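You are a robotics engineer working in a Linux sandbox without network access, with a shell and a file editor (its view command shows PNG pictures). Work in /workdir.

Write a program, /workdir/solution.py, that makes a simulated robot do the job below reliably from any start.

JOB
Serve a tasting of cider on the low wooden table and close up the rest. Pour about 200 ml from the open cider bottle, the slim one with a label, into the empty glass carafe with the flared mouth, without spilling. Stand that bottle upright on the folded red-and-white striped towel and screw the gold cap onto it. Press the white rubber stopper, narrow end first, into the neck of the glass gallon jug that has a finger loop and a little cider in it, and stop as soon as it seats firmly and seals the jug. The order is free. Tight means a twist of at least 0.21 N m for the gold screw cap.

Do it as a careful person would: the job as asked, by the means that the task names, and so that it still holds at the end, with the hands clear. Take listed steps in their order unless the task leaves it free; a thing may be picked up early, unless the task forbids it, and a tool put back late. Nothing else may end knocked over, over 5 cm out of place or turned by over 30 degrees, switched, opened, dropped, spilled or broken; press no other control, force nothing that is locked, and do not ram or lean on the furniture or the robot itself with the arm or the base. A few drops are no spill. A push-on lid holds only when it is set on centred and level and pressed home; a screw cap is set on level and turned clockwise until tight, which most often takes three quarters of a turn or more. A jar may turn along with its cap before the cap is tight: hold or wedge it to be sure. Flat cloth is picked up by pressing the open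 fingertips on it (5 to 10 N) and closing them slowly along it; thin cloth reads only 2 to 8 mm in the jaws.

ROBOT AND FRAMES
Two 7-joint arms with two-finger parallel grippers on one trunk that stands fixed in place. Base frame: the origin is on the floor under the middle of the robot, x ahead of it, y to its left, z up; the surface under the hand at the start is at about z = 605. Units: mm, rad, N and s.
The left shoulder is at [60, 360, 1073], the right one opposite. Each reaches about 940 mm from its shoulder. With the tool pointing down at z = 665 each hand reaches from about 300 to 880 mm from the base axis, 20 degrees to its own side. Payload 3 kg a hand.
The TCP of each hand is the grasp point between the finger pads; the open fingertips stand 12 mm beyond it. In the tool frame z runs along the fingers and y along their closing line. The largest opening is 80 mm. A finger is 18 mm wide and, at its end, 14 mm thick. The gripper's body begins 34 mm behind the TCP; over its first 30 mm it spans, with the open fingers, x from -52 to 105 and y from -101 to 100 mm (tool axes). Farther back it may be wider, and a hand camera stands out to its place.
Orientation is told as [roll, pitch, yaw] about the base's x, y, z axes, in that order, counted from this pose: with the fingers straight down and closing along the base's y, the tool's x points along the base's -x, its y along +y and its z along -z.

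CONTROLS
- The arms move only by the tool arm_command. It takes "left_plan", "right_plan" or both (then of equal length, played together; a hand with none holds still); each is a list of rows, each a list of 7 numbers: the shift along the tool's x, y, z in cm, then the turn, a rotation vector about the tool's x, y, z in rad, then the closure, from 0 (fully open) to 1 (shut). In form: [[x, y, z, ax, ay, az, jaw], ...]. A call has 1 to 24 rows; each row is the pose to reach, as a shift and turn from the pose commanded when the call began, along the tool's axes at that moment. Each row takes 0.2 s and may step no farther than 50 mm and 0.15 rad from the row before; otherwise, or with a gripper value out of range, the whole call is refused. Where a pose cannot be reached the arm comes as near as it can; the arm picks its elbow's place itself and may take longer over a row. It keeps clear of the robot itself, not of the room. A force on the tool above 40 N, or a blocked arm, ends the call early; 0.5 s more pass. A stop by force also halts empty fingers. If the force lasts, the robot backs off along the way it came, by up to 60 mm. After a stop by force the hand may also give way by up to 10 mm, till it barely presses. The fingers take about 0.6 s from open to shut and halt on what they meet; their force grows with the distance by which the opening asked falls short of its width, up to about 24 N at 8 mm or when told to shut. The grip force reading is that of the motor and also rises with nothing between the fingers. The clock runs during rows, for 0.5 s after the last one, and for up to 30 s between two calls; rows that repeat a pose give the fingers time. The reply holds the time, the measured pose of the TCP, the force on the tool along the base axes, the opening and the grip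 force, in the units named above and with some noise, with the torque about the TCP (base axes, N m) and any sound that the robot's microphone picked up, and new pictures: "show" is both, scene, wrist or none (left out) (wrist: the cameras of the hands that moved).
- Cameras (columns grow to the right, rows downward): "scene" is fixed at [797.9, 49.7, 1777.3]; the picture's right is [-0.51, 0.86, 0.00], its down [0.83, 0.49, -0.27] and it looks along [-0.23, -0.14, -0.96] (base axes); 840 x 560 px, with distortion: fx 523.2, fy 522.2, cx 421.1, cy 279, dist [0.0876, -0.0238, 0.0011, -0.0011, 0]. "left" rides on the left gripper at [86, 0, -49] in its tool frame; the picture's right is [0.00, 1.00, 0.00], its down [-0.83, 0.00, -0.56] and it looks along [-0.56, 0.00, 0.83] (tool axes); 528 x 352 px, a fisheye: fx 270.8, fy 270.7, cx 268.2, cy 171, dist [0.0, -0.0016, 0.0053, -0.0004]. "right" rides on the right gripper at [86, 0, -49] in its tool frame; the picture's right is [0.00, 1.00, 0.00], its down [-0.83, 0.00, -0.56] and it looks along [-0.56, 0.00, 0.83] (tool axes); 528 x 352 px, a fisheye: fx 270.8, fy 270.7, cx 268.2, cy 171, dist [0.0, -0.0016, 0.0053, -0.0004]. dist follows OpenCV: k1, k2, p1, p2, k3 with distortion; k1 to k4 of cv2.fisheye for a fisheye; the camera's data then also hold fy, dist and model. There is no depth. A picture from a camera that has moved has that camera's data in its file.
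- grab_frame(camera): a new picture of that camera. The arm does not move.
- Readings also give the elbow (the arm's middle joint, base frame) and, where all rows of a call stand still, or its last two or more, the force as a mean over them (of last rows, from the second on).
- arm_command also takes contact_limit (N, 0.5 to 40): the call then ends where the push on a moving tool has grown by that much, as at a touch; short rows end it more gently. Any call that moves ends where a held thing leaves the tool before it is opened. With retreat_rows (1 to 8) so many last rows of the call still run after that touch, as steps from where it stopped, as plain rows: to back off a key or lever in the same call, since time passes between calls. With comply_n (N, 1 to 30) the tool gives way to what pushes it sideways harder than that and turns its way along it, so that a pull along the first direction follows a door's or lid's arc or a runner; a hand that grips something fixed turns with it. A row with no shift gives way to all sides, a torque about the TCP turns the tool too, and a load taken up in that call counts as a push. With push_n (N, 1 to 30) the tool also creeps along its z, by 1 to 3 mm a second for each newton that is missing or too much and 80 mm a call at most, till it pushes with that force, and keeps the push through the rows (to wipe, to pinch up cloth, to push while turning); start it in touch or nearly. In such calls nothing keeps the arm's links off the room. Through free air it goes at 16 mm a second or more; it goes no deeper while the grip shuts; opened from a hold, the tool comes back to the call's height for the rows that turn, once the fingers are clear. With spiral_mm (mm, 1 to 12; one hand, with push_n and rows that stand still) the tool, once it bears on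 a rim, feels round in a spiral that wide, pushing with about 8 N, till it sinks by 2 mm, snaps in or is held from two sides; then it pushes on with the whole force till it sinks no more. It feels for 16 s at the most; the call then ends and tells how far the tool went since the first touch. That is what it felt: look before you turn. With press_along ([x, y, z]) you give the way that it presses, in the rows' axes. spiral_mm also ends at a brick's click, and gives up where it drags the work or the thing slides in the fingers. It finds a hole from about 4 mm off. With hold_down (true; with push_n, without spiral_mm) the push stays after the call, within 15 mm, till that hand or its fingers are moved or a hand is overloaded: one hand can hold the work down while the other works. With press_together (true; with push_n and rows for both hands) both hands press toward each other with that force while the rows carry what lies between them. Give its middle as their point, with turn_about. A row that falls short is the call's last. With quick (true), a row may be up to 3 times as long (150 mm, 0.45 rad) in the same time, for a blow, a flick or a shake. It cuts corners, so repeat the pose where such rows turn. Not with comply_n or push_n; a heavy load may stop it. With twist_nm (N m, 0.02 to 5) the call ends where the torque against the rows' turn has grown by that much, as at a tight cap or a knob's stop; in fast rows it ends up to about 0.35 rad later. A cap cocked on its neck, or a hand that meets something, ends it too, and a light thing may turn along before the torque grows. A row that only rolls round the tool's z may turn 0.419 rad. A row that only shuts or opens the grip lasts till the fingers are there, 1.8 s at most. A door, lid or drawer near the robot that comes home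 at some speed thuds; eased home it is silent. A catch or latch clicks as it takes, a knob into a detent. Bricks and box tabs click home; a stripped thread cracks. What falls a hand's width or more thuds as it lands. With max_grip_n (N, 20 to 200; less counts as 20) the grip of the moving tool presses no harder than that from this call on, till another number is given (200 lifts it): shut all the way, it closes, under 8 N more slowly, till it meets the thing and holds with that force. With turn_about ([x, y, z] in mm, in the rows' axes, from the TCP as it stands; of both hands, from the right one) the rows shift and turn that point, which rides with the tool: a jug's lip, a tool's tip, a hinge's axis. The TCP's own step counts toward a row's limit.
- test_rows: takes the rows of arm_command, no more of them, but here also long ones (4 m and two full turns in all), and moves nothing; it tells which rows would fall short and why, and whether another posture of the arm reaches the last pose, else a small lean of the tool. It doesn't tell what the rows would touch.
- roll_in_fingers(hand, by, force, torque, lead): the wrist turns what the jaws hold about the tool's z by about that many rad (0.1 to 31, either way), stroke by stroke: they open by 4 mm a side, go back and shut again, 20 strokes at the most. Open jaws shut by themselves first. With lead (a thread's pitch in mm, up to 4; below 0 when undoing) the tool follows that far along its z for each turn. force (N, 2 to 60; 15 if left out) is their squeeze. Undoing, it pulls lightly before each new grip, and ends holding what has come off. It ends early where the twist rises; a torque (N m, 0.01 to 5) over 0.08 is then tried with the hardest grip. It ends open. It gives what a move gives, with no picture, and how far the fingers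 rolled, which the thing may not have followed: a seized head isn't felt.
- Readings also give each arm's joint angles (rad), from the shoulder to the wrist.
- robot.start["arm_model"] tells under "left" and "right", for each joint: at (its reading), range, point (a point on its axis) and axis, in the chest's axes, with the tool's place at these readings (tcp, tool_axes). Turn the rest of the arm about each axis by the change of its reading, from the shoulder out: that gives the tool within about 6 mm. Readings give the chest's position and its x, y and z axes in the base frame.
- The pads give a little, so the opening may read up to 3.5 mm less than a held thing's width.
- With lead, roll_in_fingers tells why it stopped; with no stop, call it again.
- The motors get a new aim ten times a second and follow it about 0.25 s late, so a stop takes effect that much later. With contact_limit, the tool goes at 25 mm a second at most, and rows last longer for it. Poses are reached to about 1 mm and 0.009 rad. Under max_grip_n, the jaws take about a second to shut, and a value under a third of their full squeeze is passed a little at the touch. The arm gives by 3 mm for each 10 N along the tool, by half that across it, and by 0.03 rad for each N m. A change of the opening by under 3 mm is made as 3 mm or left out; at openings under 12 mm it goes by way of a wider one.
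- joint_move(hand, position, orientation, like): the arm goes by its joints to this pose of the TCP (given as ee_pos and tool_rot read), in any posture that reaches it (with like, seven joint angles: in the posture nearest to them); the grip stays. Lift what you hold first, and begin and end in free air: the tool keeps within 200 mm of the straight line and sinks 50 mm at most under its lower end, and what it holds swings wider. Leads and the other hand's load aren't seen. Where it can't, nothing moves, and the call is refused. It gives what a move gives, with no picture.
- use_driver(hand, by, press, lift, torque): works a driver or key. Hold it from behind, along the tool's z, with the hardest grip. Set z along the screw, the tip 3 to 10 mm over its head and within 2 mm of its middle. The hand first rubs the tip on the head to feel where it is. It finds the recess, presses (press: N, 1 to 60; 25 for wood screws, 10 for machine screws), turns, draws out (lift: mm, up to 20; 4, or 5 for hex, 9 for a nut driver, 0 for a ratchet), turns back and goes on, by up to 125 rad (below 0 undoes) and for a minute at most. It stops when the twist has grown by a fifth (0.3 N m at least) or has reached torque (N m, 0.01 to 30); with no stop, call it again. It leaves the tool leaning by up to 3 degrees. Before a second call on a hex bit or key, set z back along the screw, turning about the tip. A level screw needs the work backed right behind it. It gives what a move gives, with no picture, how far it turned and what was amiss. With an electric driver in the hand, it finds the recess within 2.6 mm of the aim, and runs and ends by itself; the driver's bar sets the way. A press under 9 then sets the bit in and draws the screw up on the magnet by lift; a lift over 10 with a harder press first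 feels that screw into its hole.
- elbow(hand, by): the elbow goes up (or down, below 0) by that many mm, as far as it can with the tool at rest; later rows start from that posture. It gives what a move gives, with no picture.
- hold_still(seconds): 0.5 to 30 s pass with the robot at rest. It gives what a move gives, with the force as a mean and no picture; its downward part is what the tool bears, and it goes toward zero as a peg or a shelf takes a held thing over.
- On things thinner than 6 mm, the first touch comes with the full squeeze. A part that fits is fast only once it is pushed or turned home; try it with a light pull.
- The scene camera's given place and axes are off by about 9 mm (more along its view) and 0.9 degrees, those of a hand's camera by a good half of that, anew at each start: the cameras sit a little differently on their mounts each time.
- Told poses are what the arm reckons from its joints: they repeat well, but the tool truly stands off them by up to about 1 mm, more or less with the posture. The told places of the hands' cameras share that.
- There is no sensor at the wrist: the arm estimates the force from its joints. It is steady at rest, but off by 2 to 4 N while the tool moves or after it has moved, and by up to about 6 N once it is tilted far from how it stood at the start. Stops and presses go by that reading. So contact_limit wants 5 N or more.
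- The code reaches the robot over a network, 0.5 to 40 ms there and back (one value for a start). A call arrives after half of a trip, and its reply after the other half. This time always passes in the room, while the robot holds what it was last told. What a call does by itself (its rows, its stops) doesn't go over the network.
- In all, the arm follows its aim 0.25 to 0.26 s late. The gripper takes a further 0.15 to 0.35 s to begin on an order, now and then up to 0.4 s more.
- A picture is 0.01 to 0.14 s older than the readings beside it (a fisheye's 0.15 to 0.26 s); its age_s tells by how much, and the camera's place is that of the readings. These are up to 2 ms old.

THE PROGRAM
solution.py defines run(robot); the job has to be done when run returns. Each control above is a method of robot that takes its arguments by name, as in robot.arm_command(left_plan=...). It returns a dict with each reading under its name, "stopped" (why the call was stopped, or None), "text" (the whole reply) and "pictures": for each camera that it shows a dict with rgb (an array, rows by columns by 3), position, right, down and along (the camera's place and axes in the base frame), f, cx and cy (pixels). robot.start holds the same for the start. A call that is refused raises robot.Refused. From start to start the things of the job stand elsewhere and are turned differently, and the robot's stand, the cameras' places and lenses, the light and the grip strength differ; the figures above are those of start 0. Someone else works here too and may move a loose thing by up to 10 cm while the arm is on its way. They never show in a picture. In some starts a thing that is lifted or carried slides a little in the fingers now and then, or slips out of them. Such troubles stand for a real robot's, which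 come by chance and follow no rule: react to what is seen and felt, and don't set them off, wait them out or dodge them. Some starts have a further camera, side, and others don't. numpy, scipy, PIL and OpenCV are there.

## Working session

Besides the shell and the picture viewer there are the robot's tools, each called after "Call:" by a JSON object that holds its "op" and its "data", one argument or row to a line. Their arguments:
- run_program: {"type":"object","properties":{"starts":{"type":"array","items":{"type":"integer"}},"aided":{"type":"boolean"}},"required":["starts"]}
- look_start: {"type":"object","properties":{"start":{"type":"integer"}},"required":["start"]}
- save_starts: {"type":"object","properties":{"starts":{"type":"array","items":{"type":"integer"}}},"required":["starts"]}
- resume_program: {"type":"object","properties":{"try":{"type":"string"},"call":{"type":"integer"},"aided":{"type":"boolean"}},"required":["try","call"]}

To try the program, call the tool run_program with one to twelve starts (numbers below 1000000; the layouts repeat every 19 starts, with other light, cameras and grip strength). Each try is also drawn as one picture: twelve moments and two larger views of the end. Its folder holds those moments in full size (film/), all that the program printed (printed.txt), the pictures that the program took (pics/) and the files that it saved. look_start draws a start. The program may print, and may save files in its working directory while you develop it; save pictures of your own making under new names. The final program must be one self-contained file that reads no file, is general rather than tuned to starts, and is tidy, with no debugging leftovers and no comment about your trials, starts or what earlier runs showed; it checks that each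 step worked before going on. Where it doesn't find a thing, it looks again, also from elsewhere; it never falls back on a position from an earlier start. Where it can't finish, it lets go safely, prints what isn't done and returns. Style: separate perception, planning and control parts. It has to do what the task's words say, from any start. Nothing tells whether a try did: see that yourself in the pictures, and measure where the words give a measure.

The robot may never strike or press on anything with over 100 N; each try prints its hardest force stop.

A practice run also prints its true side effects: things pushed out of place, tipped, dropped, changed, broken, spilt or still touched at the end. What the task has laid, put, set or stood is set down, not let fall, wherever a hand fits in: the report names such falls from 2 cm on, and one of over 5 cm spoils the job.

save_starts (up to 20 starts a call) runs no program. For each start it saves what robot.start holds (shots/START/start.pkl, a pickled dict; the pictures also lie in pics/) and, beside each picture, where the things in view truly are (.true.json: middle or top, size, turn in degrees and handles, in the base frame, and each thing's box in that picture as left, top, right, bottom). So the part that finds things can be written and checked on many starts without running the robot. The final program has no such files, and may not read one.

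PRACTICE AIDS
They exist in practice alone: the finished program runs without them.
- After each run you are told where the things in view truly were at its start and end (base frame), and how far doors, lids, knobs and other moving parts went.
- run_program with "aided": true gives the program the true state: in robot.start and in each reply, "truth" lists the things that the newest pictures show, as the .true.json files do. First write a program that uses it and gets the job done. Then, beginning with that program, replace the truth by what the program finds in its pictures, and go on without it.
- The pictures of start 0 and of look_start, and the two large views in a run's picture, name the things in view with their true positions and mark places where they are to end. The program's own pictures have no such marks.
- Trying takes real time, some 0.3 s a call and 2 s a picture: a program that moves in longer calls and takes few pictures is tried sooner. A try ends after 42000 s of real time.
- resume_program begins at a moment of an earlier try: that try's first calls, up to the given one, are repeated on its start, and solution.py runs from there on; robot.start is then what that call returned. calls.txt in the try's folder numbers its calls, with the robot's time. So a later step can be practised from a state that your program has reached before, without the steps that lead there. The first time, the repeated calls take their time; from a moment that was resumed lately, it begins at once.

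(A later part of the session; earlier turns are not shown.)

View /workdir/runs/019_start106/film.png

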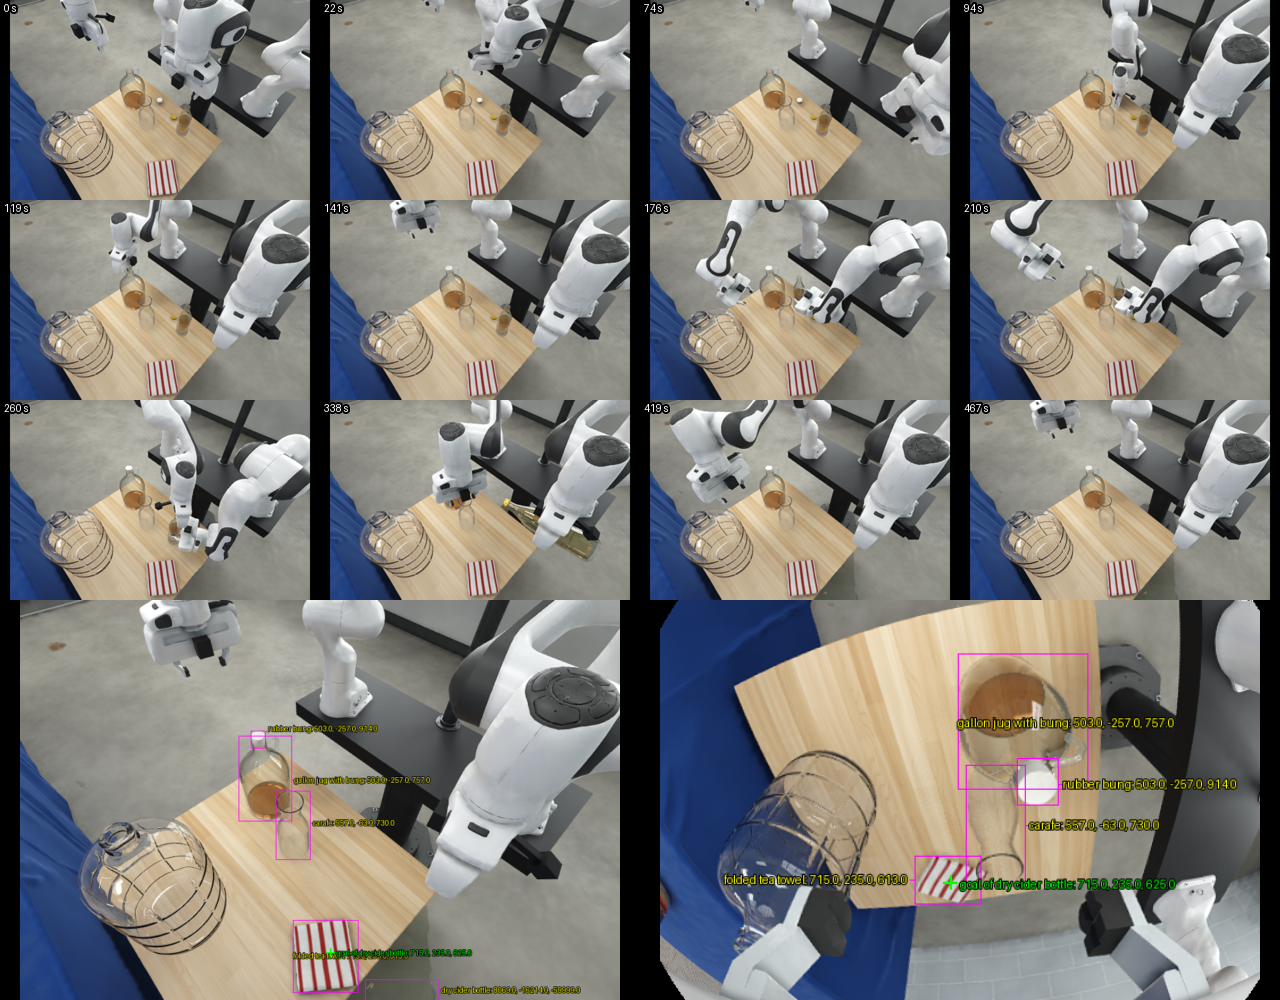

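```bash
cd /workdir && ls && wc -l src/* dev/*.py && cat mk.sh && tail -30 runs/019_start106/printed.txt | cut -c1-260
```

```text
__pycache__
dev
mk.sh
pics
runs
shots
solution.py
src
start0
   104 src/a_head.py
   120 src/b_shapes.py
   405 src/c_perception.py
   246 src/d_plan.py
   126 src/e_moves.py
   108 src/f_control.py
   252 src/g_cell.py
   185 src/h_job.py
   126 src/i_pour.py
   177 src/j_steps.py
    41 dev/base.py
    60 dev/calib.py
    31 dev/cam.py
    48 dev/det.py
    17 dev/dry.py
    30 dev/exp1.py
     8 dev/exp2.py
     8 dev/exp3.py
    27 dev/exp4.py
    11 dev/exp5.py
    19 dev/exp6.py
    25 dev/exp_common.py
    69 dev/fing.py
    74 dev/hook.py
    45 dev/kin.py
    33 dev/lib.py
   126 dev/mock.py
    17 dev/mont.py
    38 dev/plan0.py
    14 dev/sheet.py
    19 dev/t1.py
    13 dev/t10.py
     7 dev/t11.py
     8 dev/t12.py
    26 dev/t13.py
    22 dev/t14.py
    21 dev/t15.py
    12 dev/t2.py
    15 dev/t3.py
    13 dev/t4.py
    17 dev/t5.py
     8 dev/t6.py
    16 dev/t7.py
    23 dev/t8.py
     6 dev/t9.py
     9 dev/u1.py
    19 dev/u2.py
    12 dev/u3.py
     9 dev/u4.py
    15 dev/u5.py
     6 dev/u5b.py
    20 dev/u6.py
    10 dev/u7.py
     9 dev/u8.py
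    15 dev/u9.py
    14 dev/v1.py
    15 dev/v2.py
    24 dev/v3.py
     6 dev/v4.py
    15 dev/v5.py
    38 dev/v6.py
    13 dev/v7.py
     5 dev/v8.py
    10 dev/v9.py
    11 dev/w1.py
     7 dev/w2.py
    24 dev/x1.py
    16 dev/x2.py
    16 dev/x3.py
    13 dev/x4.py
  3167 total
#!/bin/bash
# ./mk.sh            final;  ./mk.sh hook dry   with dev parts appended
cd /workdir
cat src/[a-z]_*.py > solution.py
for p in "$@"; do cat dev/$p.py >> solution.py; done
python3 -m py_compile solution.py && echo built
[ 360.1 #232] plan_lookout (160, np.float64(163.9258808295455)) cpu 0.2
[ 369.6 #238] plan_lookout (491, np.float64(6.666666666666667)) cpu 0.2
[ 378.9 #243] !! locate the bottle was not found
Starting afresh: the bottle was not found.
[ 381.8 #246] !! confirm the bottle is not where it was
[ 381.8 #246] !! stand_on_towel the bottle is not where it was
Starting afresh: the bottle is not where it was.
[ 381.8 #246] plan_lookout (160, np.float64(0.0)) cpu 0.2
[ 388.9 #251] plan_lookout (261, np.float64(63.507217321977336)) cpu 0.2
[ 392.8 #255] plan_lookout (160, np.float64(75.30676639342485)) cpu 0.2
[ 400.8 #261] plan_lookout (160, np.float64(155.3034054353202)) cpu 0.2
[ 403.0 #264] plan_lookout (160, np.float64(155.92963293902858)) cpu 0.2
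[ 413.1 #270] plan_lookout (160, np.float64(235.30004431355042)) cpu 0.2
[ 416.5 #273] !! locate the bottle was not found
Starting afresh: the bottle was not found.
[ 419.4 #276] !! confirm the bottle is not where it was
[ 419.4 #276] !! stand_on_towel the bottle is not where it was
Starting afresh: the bottle is not where it was.
[ 419.4 #276] plan_lookout (160, np.float64(0.0)) cpu 0.2
[ 422.2 #279] plan_lookout (160, np.float64(36.07371123210274)) cpu 0.2
[ 428.4 #284] plan_lookout (160, np.float64(102.09513018874885)) cpu 0.2
[ 434.8 #289] plan_lookout (160, np.float64(114.74932463490714)) cpu 0.2
[ 442.4 #295] plan_lookout (160, np.float64(182.0929669275299)) cpu 0.2
[ 451.4 #301] plan_lookout (489, np.float64(6.666666666666667)) cpu 0.2
[ 461.3 #306] !! locate the bottle was not found
Starting afresh: the bottle was not found.
Not done: standing the bottle on the towel, as the bottle was not found.
[ 461.3 #306] empty_hands  cpu 0.0
[ 461.3 #306] empty_hands  cpu 0.0
[ 467.4 #308] END
```

```bash
cd /workdir && cat src/a_head.py src/b_shapes.py src/f_control.py
```

```text
"""Pour a tasting of cider, cap the bottle, stand it on the towel and stopper the jug.

Units are mm, rad, N, s and ml. Places are in the base frame unless a name says otherwise.
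"""
import warnings
from dataclasses import dataclass
from functools import cached_property

import cv2
import numpy as np
from scipy.ndimage import map_coordinates
from scipy.optimize import minimize
from scipy.spatial.transform import Rotation

HANDS = ("left", "right")
SIDE = {"left": 1.0, "right": -1.0}
OTHER = {"left": "right", "right": "left"}
TABLE_Z = 605.0
UP = np.array([0.0, 0.0, 1.0])
TOOL_DOWN = np.diag([-1.0, 1.0, -1.0])


class Trouble(Exception):
    """A step could not be done."""


class NoWay(Trouble):
    """No safe motion leads on from how things stand or are held."""


class Hopeless(Trouble):
    """Starting the step afresh would not mend it."""


# ----------------------------------------------------------------------------------------------
# Geometry
# ----------------------------------------------------------------------------------------------

def unit(v):
    v = np.asarray(v, float)
    return v / np.linalg.norm(v, axis=-1, keepdims=True)


def turn(vector):
    return Rotation.from_rotvec(vector).as_matrix()


def turn_vector(matrix):
    return Rotation.from_matrix(matrix).as_rotvec()


def squared_up(matrix):
    return Rotation.from_matrix(matrix).as_matrix()


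def about_z(angle):
    return turn(np.multiply.outer(angle, UP))


def heading(angle):
    return np.stack([np.cos(angle), np.sin(angle), np.zeros_like(angle)], -1)


def at_height(xy, z):
    xy = np.asarray(xy, float)[..., :2]
    return np.concatenate([xy, np.broadcast_to(z, xy.shape[:-1])[..., None]], -1)


def grid_around(centre, reach, step):
    ticks = np.arange(-reach, reach + step / 2, step)
    return np.stack(np.meshgrid(ticks, ticks, indexing="ij"), -1).reshape(-1, 2) + centre


def combinations(*axes):
    return [a.ravel() for a in np.meshgrid(*axes, indexing="ij")]


CAMERA_PLACE = np.array([85.8, 0.0, -47.6])
CAMERA_AXES = squared_up(np.array([[0, 1, 0], [-0.8262, 0, -0.5634], [-0.5634, 0, 0.8262]]).T)


def from_above(yaw):
    """Tool axes with the fingers straight down."""
    return about_z(yaw) @ TOOL_DOWN


def from_the_side(yaw):
    """Tool axes with the fingers level, pointing along yaw, and the camera underneath."""
    return about_z(yaw) @ np.array([[0.0, 0.0, 1.0], [0.0, 1.0, 0.0], [-1.0, 0.0, 0.0]])


def yaw_of(axes):
    """The yaw of a tool that points down or lies level."""
    return np.arctan2(-axes[0, 1], axes[1, 1])


def looking(eye, target, picture_down):
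    """Tool pose that puts the hand camera at eye, looking at target."""
    along = unit(np.subtract(target, eye))
    right = unit(np.cross(picture_down, along))
    axes = np.stack([right, np.cross(along, right), along], -1) @ CAMERA_AXES.T
    return eye - axes @ CAMERA_PLACE, axes


# ----------------------------------------------------------------------------------------------
# The things of the job
# ----------------------------------------------------------------------------------------------

class Shape:
    """A round thing: its (height, radius) profile and the (height, radius, samples) rings that show."""

    def __init__(self, profile, rings, spacing=10.0, opaque=False):
        self.heights, self.radii = np.array(profile, float).T
        self.height, self.radius = self.heights[-1], self.radii.max()
        self.rings, self.opaque = rings, opaque
        self.levels = np.arange(self.heights[0] + spacing / 2, self.height, spacing)

    def radius_at(self, height):
        return np.interp(height, self.heights, self.radii)

    def outline(self, eye):
        """Edge points, their outward directions and weights, for eyes given in the thing's own frame."""
        bearing, distance = np.arctan2(eye[:, 1:2], eye[:, :1]), np.hypot(eye[:, :1], eye[:, 1:2]) + 1e-6
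        radius = self.radius_at(self.levels)
        slope = (self.radius_at(self.levels + 2) - self.radius_at(self.levels - 2)) / 4
        facing = np.clip((radius - slope * (self.levels - eye[:, 2:])) / distance, -1, 1)
        parts = []
        for side in (1, -1):
            out = heading(bearing + side * np.arccos(facing))
            parts.append((out * radius[:, None] + np.outer(self.levels, UP), out - np.outer(slope, UP),
                          np.sqrt(1 - facing ** 2)))
        for height, ring, count in self.rings:
            around = (np.arange(count) + 0.5) * 2 * np.pi / count
            points = heading(bearing + around) * ring + height * UP
            face_on = (eye[:, 2:] - height) * (height - self.height / 2) > 0
            shown = face_on | (np.cos(around) * distance > ring) | (not self.opaque)
            parts.append((points, np.cross(heading(bearing + around + np.pi / 2), points - eye[:, None]), shown))
        points, outward, weights = (np.concatenate(column, 1) for column in zip(*parts))
        return points, unit(outward), weights


SHAPES = {
    "bottle": Shape([(3, 37), (170, 36), (182, 34), (200, 28.5), (220, 21), (240, 15), (250, 13.5), (280, 13.5)],
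                    [(278, 13.5, 12), (5, 37, 16)]),
    "carafe": Shape([(3, 48), (115, 48), (140, 41), (160, 34), (180, 28.5), (197, 27), (210, 28), (250, 36)],
                    [(248, 34, 32), (3, 48, 16)]),
    "jug": Shape([(3, 75), (100, 77), (178, 77), (190, 75), (200, 69), (220, 55), (240, 37), (255, 22), (262, 19),
                  (305, 21)], [(303, 21, 12), (28, 77, 24)]),
    "carboy": Shape([(20, 120), (300, 115), (320, 110), (340, 97), (372, 28), (430, 28)],
                    [(22, 120, 24), (107, 117, 24), (182, 115, 24), (261, 114, 24)], 20.0),
    "stopper": Shape([(0, 15.2), (32.5, 19.4)], [(32.5, 18.9, 32), (0, 15.0, 32)], 4.0, opaque=True),
    "cap": Shape([(0, 15.6), (15.5, 15.6)], [(15.5, 15.2, 32), (0, 15.6, 32)], 4.0, opaque=True),
}
MOUTHS = {
    "bottle": Shape([(215, 22.5), (240, 14.5), (250, 12.5), (280, 12.5)], [(280, 12.3, 24)], 5.0),
    "jug": Shape([(285, 20.5), (305, 22)], [(305, 20.5, 32)], 5.0),
}
# Upright cylinders, as (radius, height), that enclose each thing.
ENVELOPES = {
    "bottle": [(37, 200), (29, 235), (17, 285)],
    "carafe": [(49, 160), (38, 250)],
    "jug": [(82, 290), (40, 326)],
    "carboy": [(128, 375), (45, 445)],
    "stopper": [(20, 34)],
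    "cap": [(16, 16)],
    "towel": [(112, 18)],
    "unseen": [(190, 326)],
}
GLASSWARE = ("bottle", "carafe", "jug", "carboy")
TOWEL_SIDE, TOWEL_HEIGHT = 160.0, 17.0
CARAFE_BORE, CARAFE_FLOOR = 45.3, 6.0
GRASP_HEIGHT = 130.0      # of the fingers above the bottle's foot


@dataclass
class Stance:
    """Where a round thing is, in the base frame or a tool's: its foot and the way that its axis points."""
    foot: np.ndarray
    axis: np.ndarray

    def point(self, height):
        return self.foot + np.multiply.outer(height, self.axis)

    def balls(self, shape):
        heights = np.linspace(min(25.0, shape.height / 2), shape.height - 8, 1 + int(shape.height // 30))
        return np.c_[self.point(heights), shape.radius_at(heights) + 3]


def standing(xy, z=TABLE_Z):
    return Stance(at_height(xy, z), UP)


def floor_under(places, things):
    """The height of what a thing at each of the places stands on: the table or the towel."""
    off_towel = np.linalg.norm(np.asarray(places)[..., :2] - things.get("towel", np.inf), axis=-1)
    return TABLE_Z + TOWEL_HEIGHT * (off_towel < 0.4 * TOWEL_SIDE)


@dataclass
class Grip:
    """How a thing is meant to sit in the fingers, and the opening that they then read.

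    A slide from there is (x, z, lean about the closing line) in the tool's frame.
    """
    foot: tuple
    pitch: float
    width: float

    def slid(self, slides):
        """The foot and the frame of the thing after each slide."""
        lean = turn(np.multiply.outer(slides[..., 2], [0.0, 1.0, 0.0]))
        return lean @ self.foot + np.insert(slides[..., :2], 1, 0.0, axis=-1), lean @ turn([0.0, self.pitch, 0.0])

    def stance(self, slide=np.zeros(3)):
        foot, frame = self.slid(slide)
        return Stance(foot, frame[:, 2])


GRIPS = {
    "bottle": Grip((GRASP_HEIGHT, 0.0, 4.5), -np.pi / 2, 73.0),
    "stopper": Grip((0.0, 0.0, 28.0), np.pi, 38.0),
    "cap": Grip((0.0, 0.0, 14.5), np.pi, 31.5),
}

# ----------------------------------------------------------------------------------------------
# Control
# ----------------------------------------------------------------------------------------------

FULL_OPENING = 80.0
FINGER_WIDTH = 18.0
FINGERTIPS = 12.0         # beyond the TCP


class Rig:
    """The robot's controls in terms of poses in the base frame."""

    def __init__(self, robot):
        self.robot = robot
        self.readings = robot.start
        self.arms = {hand: Arm(robot.start, hand) for hand in HANDS}
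        self.closure = {hand: 0.0 for hand in HANDS}
        self.sounds = ""

    def call(self, control, **arguments):
        """Run a control, keep its readings and return why it was cut short, if it was."""
        try:
            self.readings = getattr(self.robot, control)(**arguments)
        except self.robot.Refused as refusal:
            raise Trouble(f"the robot refused a move ({refusal})") from refusal
        self.sounds += str(self.readings.get("heard") or "")
        return self.readings["stopped"]

    def pose(self, hand):
        attitude = Rotation.from_euler("xyz", self.readings[hand + "_tool_rot"]).as_matrix()
        return np.array(self.readings[hand + "_ee_pos"]), attitude @ TOOL_DOWN

    def posture(self, hand):
        return np.array(self.readings[hand + "_joint angles"])

    def opening(self, hand):
        return self.readings[hand + "_grip_width"]

    def force(self, hand):
        return np.array(self.readings[hand + "_wrist_force"])

    def rest(self, seconds=0.5):
        self.call("hold_still", seconds=seconds)

    def picture(self, camera):
        return self.robot.grab_frame(camera=camera)["pictures"][camera]

    def rows(self, hand, steps, **options):
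        """Play steps (shift in mm, turn in rad; tool axes). Returns why they were cut short, if they were."""
        plan = [[*map(float, np.asarray(step[:3]) / 10), *map(float, step[3:]), self.closure[hand]] for step in steps]
        return self.call("arm_command", **{hand + "_plan": plan}, **options)

    def grip(self, hand, opening):
        self.closure[hand] = float(1 - opening / FULL_OPENING)
        self.rows(hand, np.zeros((3, 6)))
        return self.opening(hand)

    def glide(self, hand, route, speed=150.0, spin=0.55, **options):
        """Go through the poses in straight lines, easing in and out. Returns why it stopped, if it did."""
        poses = [self.pose(hand), *route]
        legs = [(b[0] - a[0], turn_vector(a[1].T @ b[1])) for a, b in zip(poses, poses[1:])]
        ends = np.cumsum([1e-3 + max(np.linalg.norm(shift) / speed, np.linalg.norm(swing) / spin) for shift, swing in legs])
        count = int(np.ceil(ends[-1] / 0.2)) + (2 if ends[-1] > 0.4 else 0)
        pace = np.minimum(np.minimum(np.arange(1, count + 1), np.arange(count, 0, -1)), 3.0)
        aims = []
        for progress in np.interp(np.cumsum(pace) / pace.sum() * ends[-1], np.r_[0, ends], np.arange(len(poses))):
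            leg = min(int(progress), len(legs) - 1)
            aims.append((poses[leg][0] + legs[leg][0] * (progress - leg), poses[leg][1] @ turn(legs[leg][1] * (progress - leg))))
        place, axes = poses[0]
        for batch in np.array_split(np.arange(count), int(np.ceil(count / 20))):
            steps = [np.r_[axes.T @ (aims[i][0] - place), turn_vector(axes.T @ aims[i][1])] for i in batch]
            if self.rows(hand, steps, **options):
                return self.readings["stopped"]
            place, axes = aims[batch[-1]]
        return None

    def miss(self, hand, place, axes):
        here, tool = self.pose(hand)
        return np.linalg.norm(place - here), np.linalg.norm(turn_vector(tool.T @ axes))

    def go(self, hand, route, within=1.5, **options):
        """Glide along the route and correct the last pose till it is within so many mm."""
        if self.glide(hand, route, **options):
            raise Trouble(f"the {hand} hand met something on its way")
        for _ in range(3):
            shift, swing = self.miss(hand, *route[-1])
            if shift > 25 or swing > 0.15:
                raise Trouble(f"the {hand} hand fell short of a pose")
            if max(shift, swing * 150) < within:
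                break
            self.glide(hand, route[-1:])

    def swing(self, hand, postures):
        """Go through the postures by the joints, in hops short enough to keep to the planned way."""
        arm = self.arms[hand]
        for goal in postures:
            here = self.posture(hand)
            hops = int(np.ceil(np.abs(goal - here).max() / 0.8))
            for share in np.arange(1, hops + 1) / hops:
                q = here + (goal - here) * share
                place, axes = (part[0] for part in arm.forward(q)[:2])
                with warnings.catch_warnings():
                    warnings.filterwarnings("ignore", "Gimbal lock")
                    attitude = Rotation.from_matrix(axes @ TOOL_DOWN).as_euler("xyz")
                if self.call("joint_move", hand=hand, position=place.tolist(), orientation=attitude.tolist(), like=q.tolist()):
                    raise Trouble(f"the {hand} arm met something on its way")
```

```bash
cd /workdir && cat src/g_cell.py src/h_job.py
```

```text
# ----------------------------------------------------------------------------------------------
# The workcell: what is known of the table, kept up to date by looking, and safe moves on it
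# ----------------------------------------------------------------------------------------------

# Views of the left camera as (eye, target, picture's down); the right camera's are their mirror image.
SURVEY = np.array([((560, 400, 1150), (620, 130, 605), (0.3, -1, 0)),
                   ((600, 170, 1130), (600, 40, 605), (-0.2, -1, 0)),
                   ((400, 230, 1200), (660, 60, 605), (1, -0.3, 0)),
                   ((470, 20, 1160), (660, 0, 605), (1, 0, 0)),
                   ((420, -40, 1130), (600, 120, 605), (0.5, 1, 0))])
SECOND_SURVEY = np.array([((640, 420, 1200), (700, 200, 605), (0, -1, 0)),
                          ((680, 200, 1220), (720, 100, 605), (0, -1, 0)),
                          ((380, 330, 1130), (560, 200, 605), (1, -0.6, 0))])
OVERVIEW = np.array([(540, 430, 1170), (620, 40, 605), (0.2, -1, 0)])
ASIDE = np.array([400.0, 480.0, 1150.0])
SEARCH_ORDER = ("carboy", "jug", "carafe", "bottle", "towel", "stopper", "cap")
EMPTY_FINGERS = 10.0


def mirrored(points, hand):
    return points * [1, SIDE[hand], 1]


class Workcell:
    def __init__(self, robot):
        self.rig = Rig(robot)
        self.cameras = {hand: () for hand in HANDS}
        self.places = {}          # of the things that stand on the table
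        self.gripped = {}         # hand: name of what it grips
        self.slides = {}          # hand: how far that thing has slid in the fingers
        self.doubted = set()      # things that have to be looked for again
        self.steady = set()       # things that were doubted in this step and had not moved
        self.worktop = None       # outline of the table top

    def carries(self, hand):
        return hand in self.gripped and self.gripped[hand] not in self.places

    def free_hands(self):
        return [hand for hand in HANDS if hand not in self.gripped]

    def hold(self, hand):
        return GRIPS[self.gripped[hand]].stance(self.slides[hand])

    def held_foot(self, hand):
        place, axes = self.rig.pose(hand)
        return place + axes @ self.hold(hand).foot

    def load(self, hand):
        return self.hold(hand).balls(SHAPES[self.gripped[hand]]) if self.carries(hand) else NO_BALLS

    def body(self, hand):
        return self.rig.arms[hand].body(self.rig.posture(hand), self.load(hand))

    def doubt(self, name, reason):
        """Mark a thing to be looked for again, and return the trouble to raise."""
        self.doubted.add(name)
        return Trouble(reason)

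    def place(self, name):
        if name not in self.places:
            raise self.doubt(name, f"the {name} was not found")
        return self.places[name]

    def foot(self, name):
        return at_height(self.place(name), floor_under(self.place(name), self.places))

    def free_spots(self, near, ignoring):
        """Places on the table that are well clear of the things, nearest first."""
        spots = area_grid(TABLE_AREA, 45.0).reshape(-1, 2)
        others = {name: xy for name, xy in self.places.items() if name != ignoring}
        inland = np.array([cv2.pointPolygonTest(self.worktop, tuple(spot), True) for spot in spots])
        spots = spots[(inland > 65) & apart_from(spots, others, 70)]
        if not len(spots):
            raise NoWay("there is no free place on the table")
        return spots[np.argsort(np.linalg.norm(spots - near[:2], axis=1))[:14]]

    # Moving

    def planner(self, hand, lifting=None, other_balls=None):
        """A planner for the hand as it is, or as it will be once it has lifted the thing named."""
        obstacles = [("unseen" if name in self.doubted and name in GLASSWARE[:3] else name, xy)
                     for name, xy in self.places.items() if name != lifting]
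        load = self.load(hand)
        if lifting and not self.carries(hand):
            load = GRIPS[lifting].stance().balls(SHAPES[lifting])
        other_balls = self.body(OTHER[hand]) if other_balls is None else other_balls
        return Planner(self.rig.arms[hand], self.rig.posture(hand), obstacles, other_balls, load)

    def enter(self, planner, hand, choices, cost=None):
        """Swing the arm into the first posture of the best choice that it can get to, and return its option."""
        choices = planner.ranked(choices, cost)
        for index in range(min(len(choices), 12)):
            path = planner.joint_path(choices.first[index])
            if path is not None:
                self.rig.swing(hand, path)
                return choices.option[index]
        raise NoWay(f"the {hand} arm has no free way to its work")

    def rise(self, hand):
        """Take the hand straight up from among the glassware, as far as the arm can."""
        pose = self.rig.pose(hand)
        planner = Planner(self.rig.arms[hand], self.rig.posture(hand), [], self.body(OTHER[hand]))
        for height in np.arange(CLEAR_Z - pose[0][2], 15, -50):
            if len(planner.following(planner.staying(), [raised(pose, height)])):
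                self.rig.go(hand, [raised(pose, height)], within=10)
                return

    def stand_by(self, hand):
        """Take the hand out of the way, to where its camera overlooks the table."""
        place, axes = looking(*mirrored(OVERVIEW, hand))
        if self.rig.miss(hand, place, axes)[0] > 20:
            self.rise(hand)
            planner = self.planner(hand)
            self.enter(planner, hand, planner.entering(place, axes[None], 24))

    # Looking

    def view(self, hand):
        rig = self.rig
        links = rig.arms[hand].body(rig.posture(hand))[len(TOOL_BALLS):]
        in_hand = np.vstack([finger_balls(rig.opening(hand)), self.load(hand)])
        balls = np.vstack([self.body(OTHER[hand]), links, placed(in_hand, *rig.pose(hand))])
        return View(rig.picture(hand), *self.cameras[hand], balls=balls)

    def settled_view(self, hand):
        self.rig.rest()
        return self.view(hand)

    def sweep(self, hand, viewpoints):
        """Views from high above the table, with the other hand aside."""
        views = []
        for viewpoint in viewpoints:
            self.rig.go(hand, [looking(*mirrored(viewpoint, hand))], within=10, speed=200)
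            views.append(self.settled_view(hand))
        self.rig.go(hand, [(mirrored(ASIDE, hand), TOOL_DOWN)], within=10, speed=200)
        return views

    def survey(self):
        """Calibrate both cameras and find everything, looking from further places if need be."""
        self.rig.go("right", [(mirrored(ASIDE, "right"), TOOL_DOWN)], within=10, speed=200)
        views = []
        for viewpoints in (SURVEY, SECOND_SURVEY):
            for hand in HANDS:
                swept = self.sweep(hand, viewpoints)
                self.cameras[hand] = self.cameras[hand] or calibrate(swept)
                views += [View(view.picture, *self.cameras[hand], view.balls) for view in swept]
            self.places = {}
            for name in SEARCH_ORDER:
                sighting = find(views, name, TABLE_AREA, self.places)
                if sighting.score > FOUND:
                    self.places[name] = sighting.xy
            if all(name in self.places for name in SEARCH_ORDER[1:]):
                break
        if len(self.places) < 4:
            raise Trouble("too little was recognised on the table")
        self.worktop = find_worktop(views, self.places)

    def review(self, *hands):
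        """Check by these cameras that nothing has been moved, and return their views."""
        self.rig.rest()
        views = [self.view(hand) for hand in hands]
        for name in set(self.places) - self.steady - set(self.gripped.values()):
            if seems_moved(views, name, self.places):
                self.doubted.add(name)
        if self.doubted:
            raise Trouble(f"the {' and the '.join(sorted(self.doubted))} did not stay in place")
        return views

    def confirm(self, views, name):
        """Check in close views that a thing is still there, and return that sighting of it."""
        sighting = find(views, name, area_around(self.place(name), 8.0), self.places)
        if sighting.score < GONE and sighting.shown > 0.6 and name not in self.steady:
            raise self.doubt(name, f"the {name} is not where it was")
        return sighting

    def look_at(self, name, xy, earlier=()):
        """Bring the right camera to a clear view from above of a thing at xy."""
        self.rise("right")
        height = min(ENVELOPES[name][-1][1], 250)
        points = np.vstack([at_height(grid_around(xy, 60, 60), TABLE_Z + z) for z in (10, height)])
        others = {other: place for other, place in self.places.items() if other != name}
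        blockers, planner = np.vstack([self.body("left"), glass_balls(others)]), self.planner("right")
        choices, cost, _ = plan_lookout(planner, points.mean(0), points, blockers, (0.9, 0.7, 1.1), (460, 560), earlier)
        self.enter(planner, "right", choices, cost)

    def locate(self, name):
        """Look for a thing from several sides: first near where it was, then all over the table."""
        last = self.places.get(name, np.reshape(TABLE_MIDDLE, (2, 2)).mean(1))
        known = {other: xy for other, xy in self.places.items() if other not in self.doubted}
        views, aim = [], last
        for area in [area_around(last, FARTHEST_MOVE)] * 3 * (name in self.places) + [TABLE_AREA] * 3:
            self.look_at(name, aim, [view.eye for view in views])
            views.append(self.settled_view("right"))
            sighting = find(views, name, area, known)
            if sighting.score > FOUND and sighting.shown > (1.5 if name in GLASSWARE else 0.8):
                if np.linalg.norm(sighting.xy - last) < 8:
                    self.steady.add(name)
                self.places[name] = sighting.xy
                self.doubted.remove(name)
                return
            aim = sighting.xy if sighting.score > FOUND else last
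        self.doubted.remove(name)
        raise Trouble(f"the {name} was not found")

    def regroup(self):
        """Take stock after any trouble: see what the hands still hold and look for what is in doubt."""
        for hand in list(self.gripped):
            self.check_hold(hand)
        for name in [name for name in SEARCH_ORDER if name in self.doubted]:
            if "left" not in self.gripped:
                self.stand_by("left")
            self.locate(name)

    # Holding

    def take_hold(self, hand, name):
        """Shut the fingers on a thing. Returns whether their opening shows that they have it."""
        if abs(self.rig.grip(hand, 0.0) - GRIPS[name].width) > 3.5:
            self.rig.grip(hand, FULL_OPENING)
            return False
        self.gripped[hand], self.slides[hand] = name, np.zeros(3)
        return True

    def let_go(self, hand, opening=FULL_OPENING):
        self.rig.grip(hand, opening)
        del self.gripped[hand]

    def lift(self, hand):
        """Take the gripped thing off the table, till its foot is at carrying height."""
        self.places.pop(self.gripped[hand], None)
        missing = TABLE_Z + LIFT - self.held_foot(hand)[2]
        if missing > 5:
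            self.rig.go(hand, [raised(self.rig.pose(hand), missing)], within=10, speed=70)

    def check_hold(self, hand, side_view=None):
        """The stance of the held thing in the fingers, corrected if it has slid."""
        name, known, opening = self.gripped[hand], self.slides[hand], self.rig.opening(hand)
        if opening < EMPTY_FINGERS:
            self.places[name] = self.rig.pose(hand)[0][:2]
            self.let_go(hand)
            raise self.doubt(name, f"the {name} slipped out of the fingers")
        if name != "bottle":
            seen = closure_slide(self.view(hand), name)
            self.slides[hand] = np.where(np.abs(seen - known) > LEAST_SLIDE, seen, known)
        elif opening < GRIPS[name].width - 3.5:
            shape = SHAPES[name]
            known[0] = np.interp(-opening / 2, -shape.radii, shape.heights) + FINGER_WIDTH / 2 - GRASP_HEIGHT
        elif side_view:
            known[0] = bottle_slide(side_view, *self.rig.pose(hand), known[0])
        return self.hold(hand)


# ----------------------------------------------------------------------------------------------
# Handling: the right hand works the closures from above, the left hand the bottle from the side
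# ----------------------------------------------------------------------------------------------

CARRY = dict(speed=110.0, spin=0.45)
SEATED_DEPTHS = (5.0, 17.0)       # of a closure's foot under the rim


def take_closure(cell, name):
    """Pick the cap or the stopper off the table, unless the hand has it already."""
    rig = cell.rig
    if cell.gripped.get("right") == name:
        return
    cell.rise("right")
    planner = cell.planner("right")
    yaw = YAWS[cell.enter(planner, "right", plan_descent(planner, name, cell.foot(name)))]

    def grasp():
        return holding_pose(name, cell.foot(name), yaw)

    cell.review(*cell.free_hands())
    for height in (200, 70):
        rig.go("right", [raised(grasp(), height)], within=4)
        views = cell.review("right")
        cell.confirm(views, name)
        cell.places[name] = refined(views, SHAPES[name], cell.places[name], 13.0, cell.foot(name)[2]).xy
    rig.go("right", [raised(grasp(), 35)], within=0.8)
    if rig.glide("right", [grasp()], speed=25, contact_limit=7) or not cell.take_hold("right", name):
        raise cell.doubt(name, f"the fingers missed the {name}")
    cell.lift("right")


def put_closure_down(cell):
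    rig, name = cell.rig, cell.gripped["right"]
    cell.rise("right")
    planner = cell.planner("right")
    for spot in at_height(cell.free_spots(rig.pose("right")[0], name), TABLE_Z):
        choices = plan_descent(planner, name, spot)
        if len(choices):
            break
    down = holding_pose(name, spot, YAWS[cell.enter(planner, "right", choices)], cell.check_hold("right"))
    rig.go("right", [raised(down, 25)], within=4)
    rig.glide("right", [raised(down, -6)], speed=12, contact_limit=6)
    cell.let_go("right")
    cell.places[name] = spot[:2]


def find_rim(cell, name, vessel, looks):
    """Bring the held closure over the vessel and look at its mouth. Returns the rim's middle and the hand's yaw."""
    foot = cell.foot(vessel)
    cell.check_hold("right")
    cell.rise("right")
    planner = cell.planner("right")
    choices, above = plan_closing(planner, name, vessel, foot, cell.check_hold("right"), looks)
    option, views = cell.enter(planner, "right", choices), []
    for pose in pick(above, option):
        cell.rig.go("right", [pose], within=4, spin=0.7)
        views += cell.review("right")
    mouth = crossed_bearings(views, MOUTHS[vessel], foot[:2], foot[2])
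    if mouth.score < FOUND:
        raise cell.doubt(vessel, f"the mouth of the {vessel} was not found")
    return at_height(mouth.xy, foot[2] + SHAPES[vessel].height), YAWS[option]


def set_on_mouth(cell, name, vessel, looks):
    """Lower the held closure till it rests in or on the vessel's mouth. Returns the rim's height."""
    rig = cell.rig
    rim, yaw = find_rim(cell, name, vessel, looks)
    hold, (least, most) = cell.check_hold("right"), SEATED_DEPTHS

    def depth():
        return rim[2] - cell.held_foot("right")[2]

    rig.go("right", [holding_pose(name, rim + 8 * UP, yaw, hold)], within=0.6)
    touched = rig.glide("right", [holding_pose(name, rim - (most + 3) * UP, yaw, hold)], speed=7, contact_limit=6)
    if touched and depth() < least:
        rig.rows("right", np.zeros((5, 6)), push_n=8, spiral_mm=5)
    cell.check_hold("right")
    if not touched or depth() > most:
        raise cell.doubt(vessel, f"the {name} went past the mouth of the {vessel}")
    if depth() < least:
        raise Trouble(f"the {name} did not find the mouth of the {vessel}")
    return rim[2]


def take_bottle(cell, sequel):
    """Grip the bottle, unless the hand has it already, in a way for which sequel can plan what follows."""
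    rig = cell.rig
    if "left" in cell.gripped:
        return
    cell.stand_by("right")
    cell.rise("left")
    planner, carrier = cell.planner("left"), cell.planner("left", lifting="bottle")
    grasps = plan_bottle_grasp(planner, cell.foot("bottle"))
    for first in range(0, min(len(grasps), 48), 8):
        choices = sequel(carrier, grasps.take(slice(first, first + 8)), GRIPS["bottle"].stance())[0]
        if len(choices):
            break
    else:
        raise NoWay("there is no way to take the bottle")
    cell.enter(planner, "left", choices)
    yaw = yaw_of(rig.pose("left")[1])

    def grasp():
        return holding_pose("bottle", cell.foot("bottle"), yaw)

    for height in (HOVER, 70, 0):
        rig.go("left", [raised(backed_off(grasp()), height)], within=3, speed=100)
        sighting = cell.confirm(cell.review(*HANDS), "bottle")
        if sighting.score > FOUND:
            cell.places["bottle"] = sighting.xy
    rig.go("left", [backed_off(grasp())], within=0.8)
    if rig.glide("left", [grasp()], speed=25, contact_limit=7) or not cell.take_hold("left", "bottle"):
        rig.glide("left", [backed_off(grasp())], speed=60)
        raise cell.doubt("bottle", "the fingers missed the bottle")


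def after_lifting(cell):
    """A planner for carrying the gripped bottle, and the one choice that starts with it off the table."""
    planner = cell.planner("left", lifting="bottle")
    missing = max(TABLE_Z + LIFT - cell.held_foot("left")[2], 0.0)
    lifted = planner.following(planner.staying(), [raised(cell.rig.pose("left"), missing)], tuple(cell.places))
    if not len(lifted):
        raise NoWay("the bottle cannot be lifted")
    return planner, lifted


def carry_bottle(cell, route):
    cell.lift("left")
    cell.rig.go("left", route, within=10, **CARRY)
    cell.check_hold("left")


def lower_bottle(cell, foot, yaw):
    """Lower the carried bottle from over the point till it stands, however far it has slid."""
    if not cell.rig.glide("left", [raised(holding_pose("bottle", foot, yaw, cell.hold("left")), -25)],
                          speed=12, contact_limit=6):
        raise Trouble("the bottle found nothing to stand on")
    cell.check_hold("left")
    sunk = foot[2] - cell.held_foot("left")[2]
    cell.slides["left"][0] -= sunk
    cell.places["bottle"] = foot[:2]


def regrip_bottle(cell):
    """Let the standing bottle settle on its foot, and grip it again at the usual height."""
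    rig = cell.rig
    cell.let_go("left")
    place, axes = rig.pose("left")
    usual = at_height(place, cell.foot("bottle")[2] + GRASP_HEIGHT)
    if abs(usual[2] - place[2]) > 4:
        rig.go("left", [(usual, axes)], speed=40)
    if not cell.take_hold("left", "bottle"):
        raise cell.doubt("bottle", "the fingers lost the bottle")


def leave_bottle(cell):
    """Let go of the standing bottle and draw the hand back."""
    cell.let_go("left")
    cell.rig.go("left", [backed_off(cell.rig.pose("left"))], within=10, speed=60)
    cell.rise("left")


def put_bottle_down(cell):
    cell.stand_by("right")
    planner, lifted = after_lifting(cell)
    spots = at_height(cell.free_spots(cell.held_foot("left"), "bottle"), TABLE_Z)
    choices, route, feet, yaws = plan_standing(planner, lifted, spots, cell.hold("left"), leaving=True)
    if not len(choices):
        raise NoWay("there is no place to put the bottle down")
    option = choices.option[0]
    carry_bottle(cell, pick(route, option))
    lower_bottle(cell, feet[option], yaws[option])


def empty_hands(cell):
    """Set down whatever the hands hold, and let go of it."""
    if "right" in cell.gripped:
        put_closure_down(cell)
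    if cell.carries("left"):
        put_bottle_down(cell)
    if "left" in cell.gripped:
        leave_bottle(cell)
```

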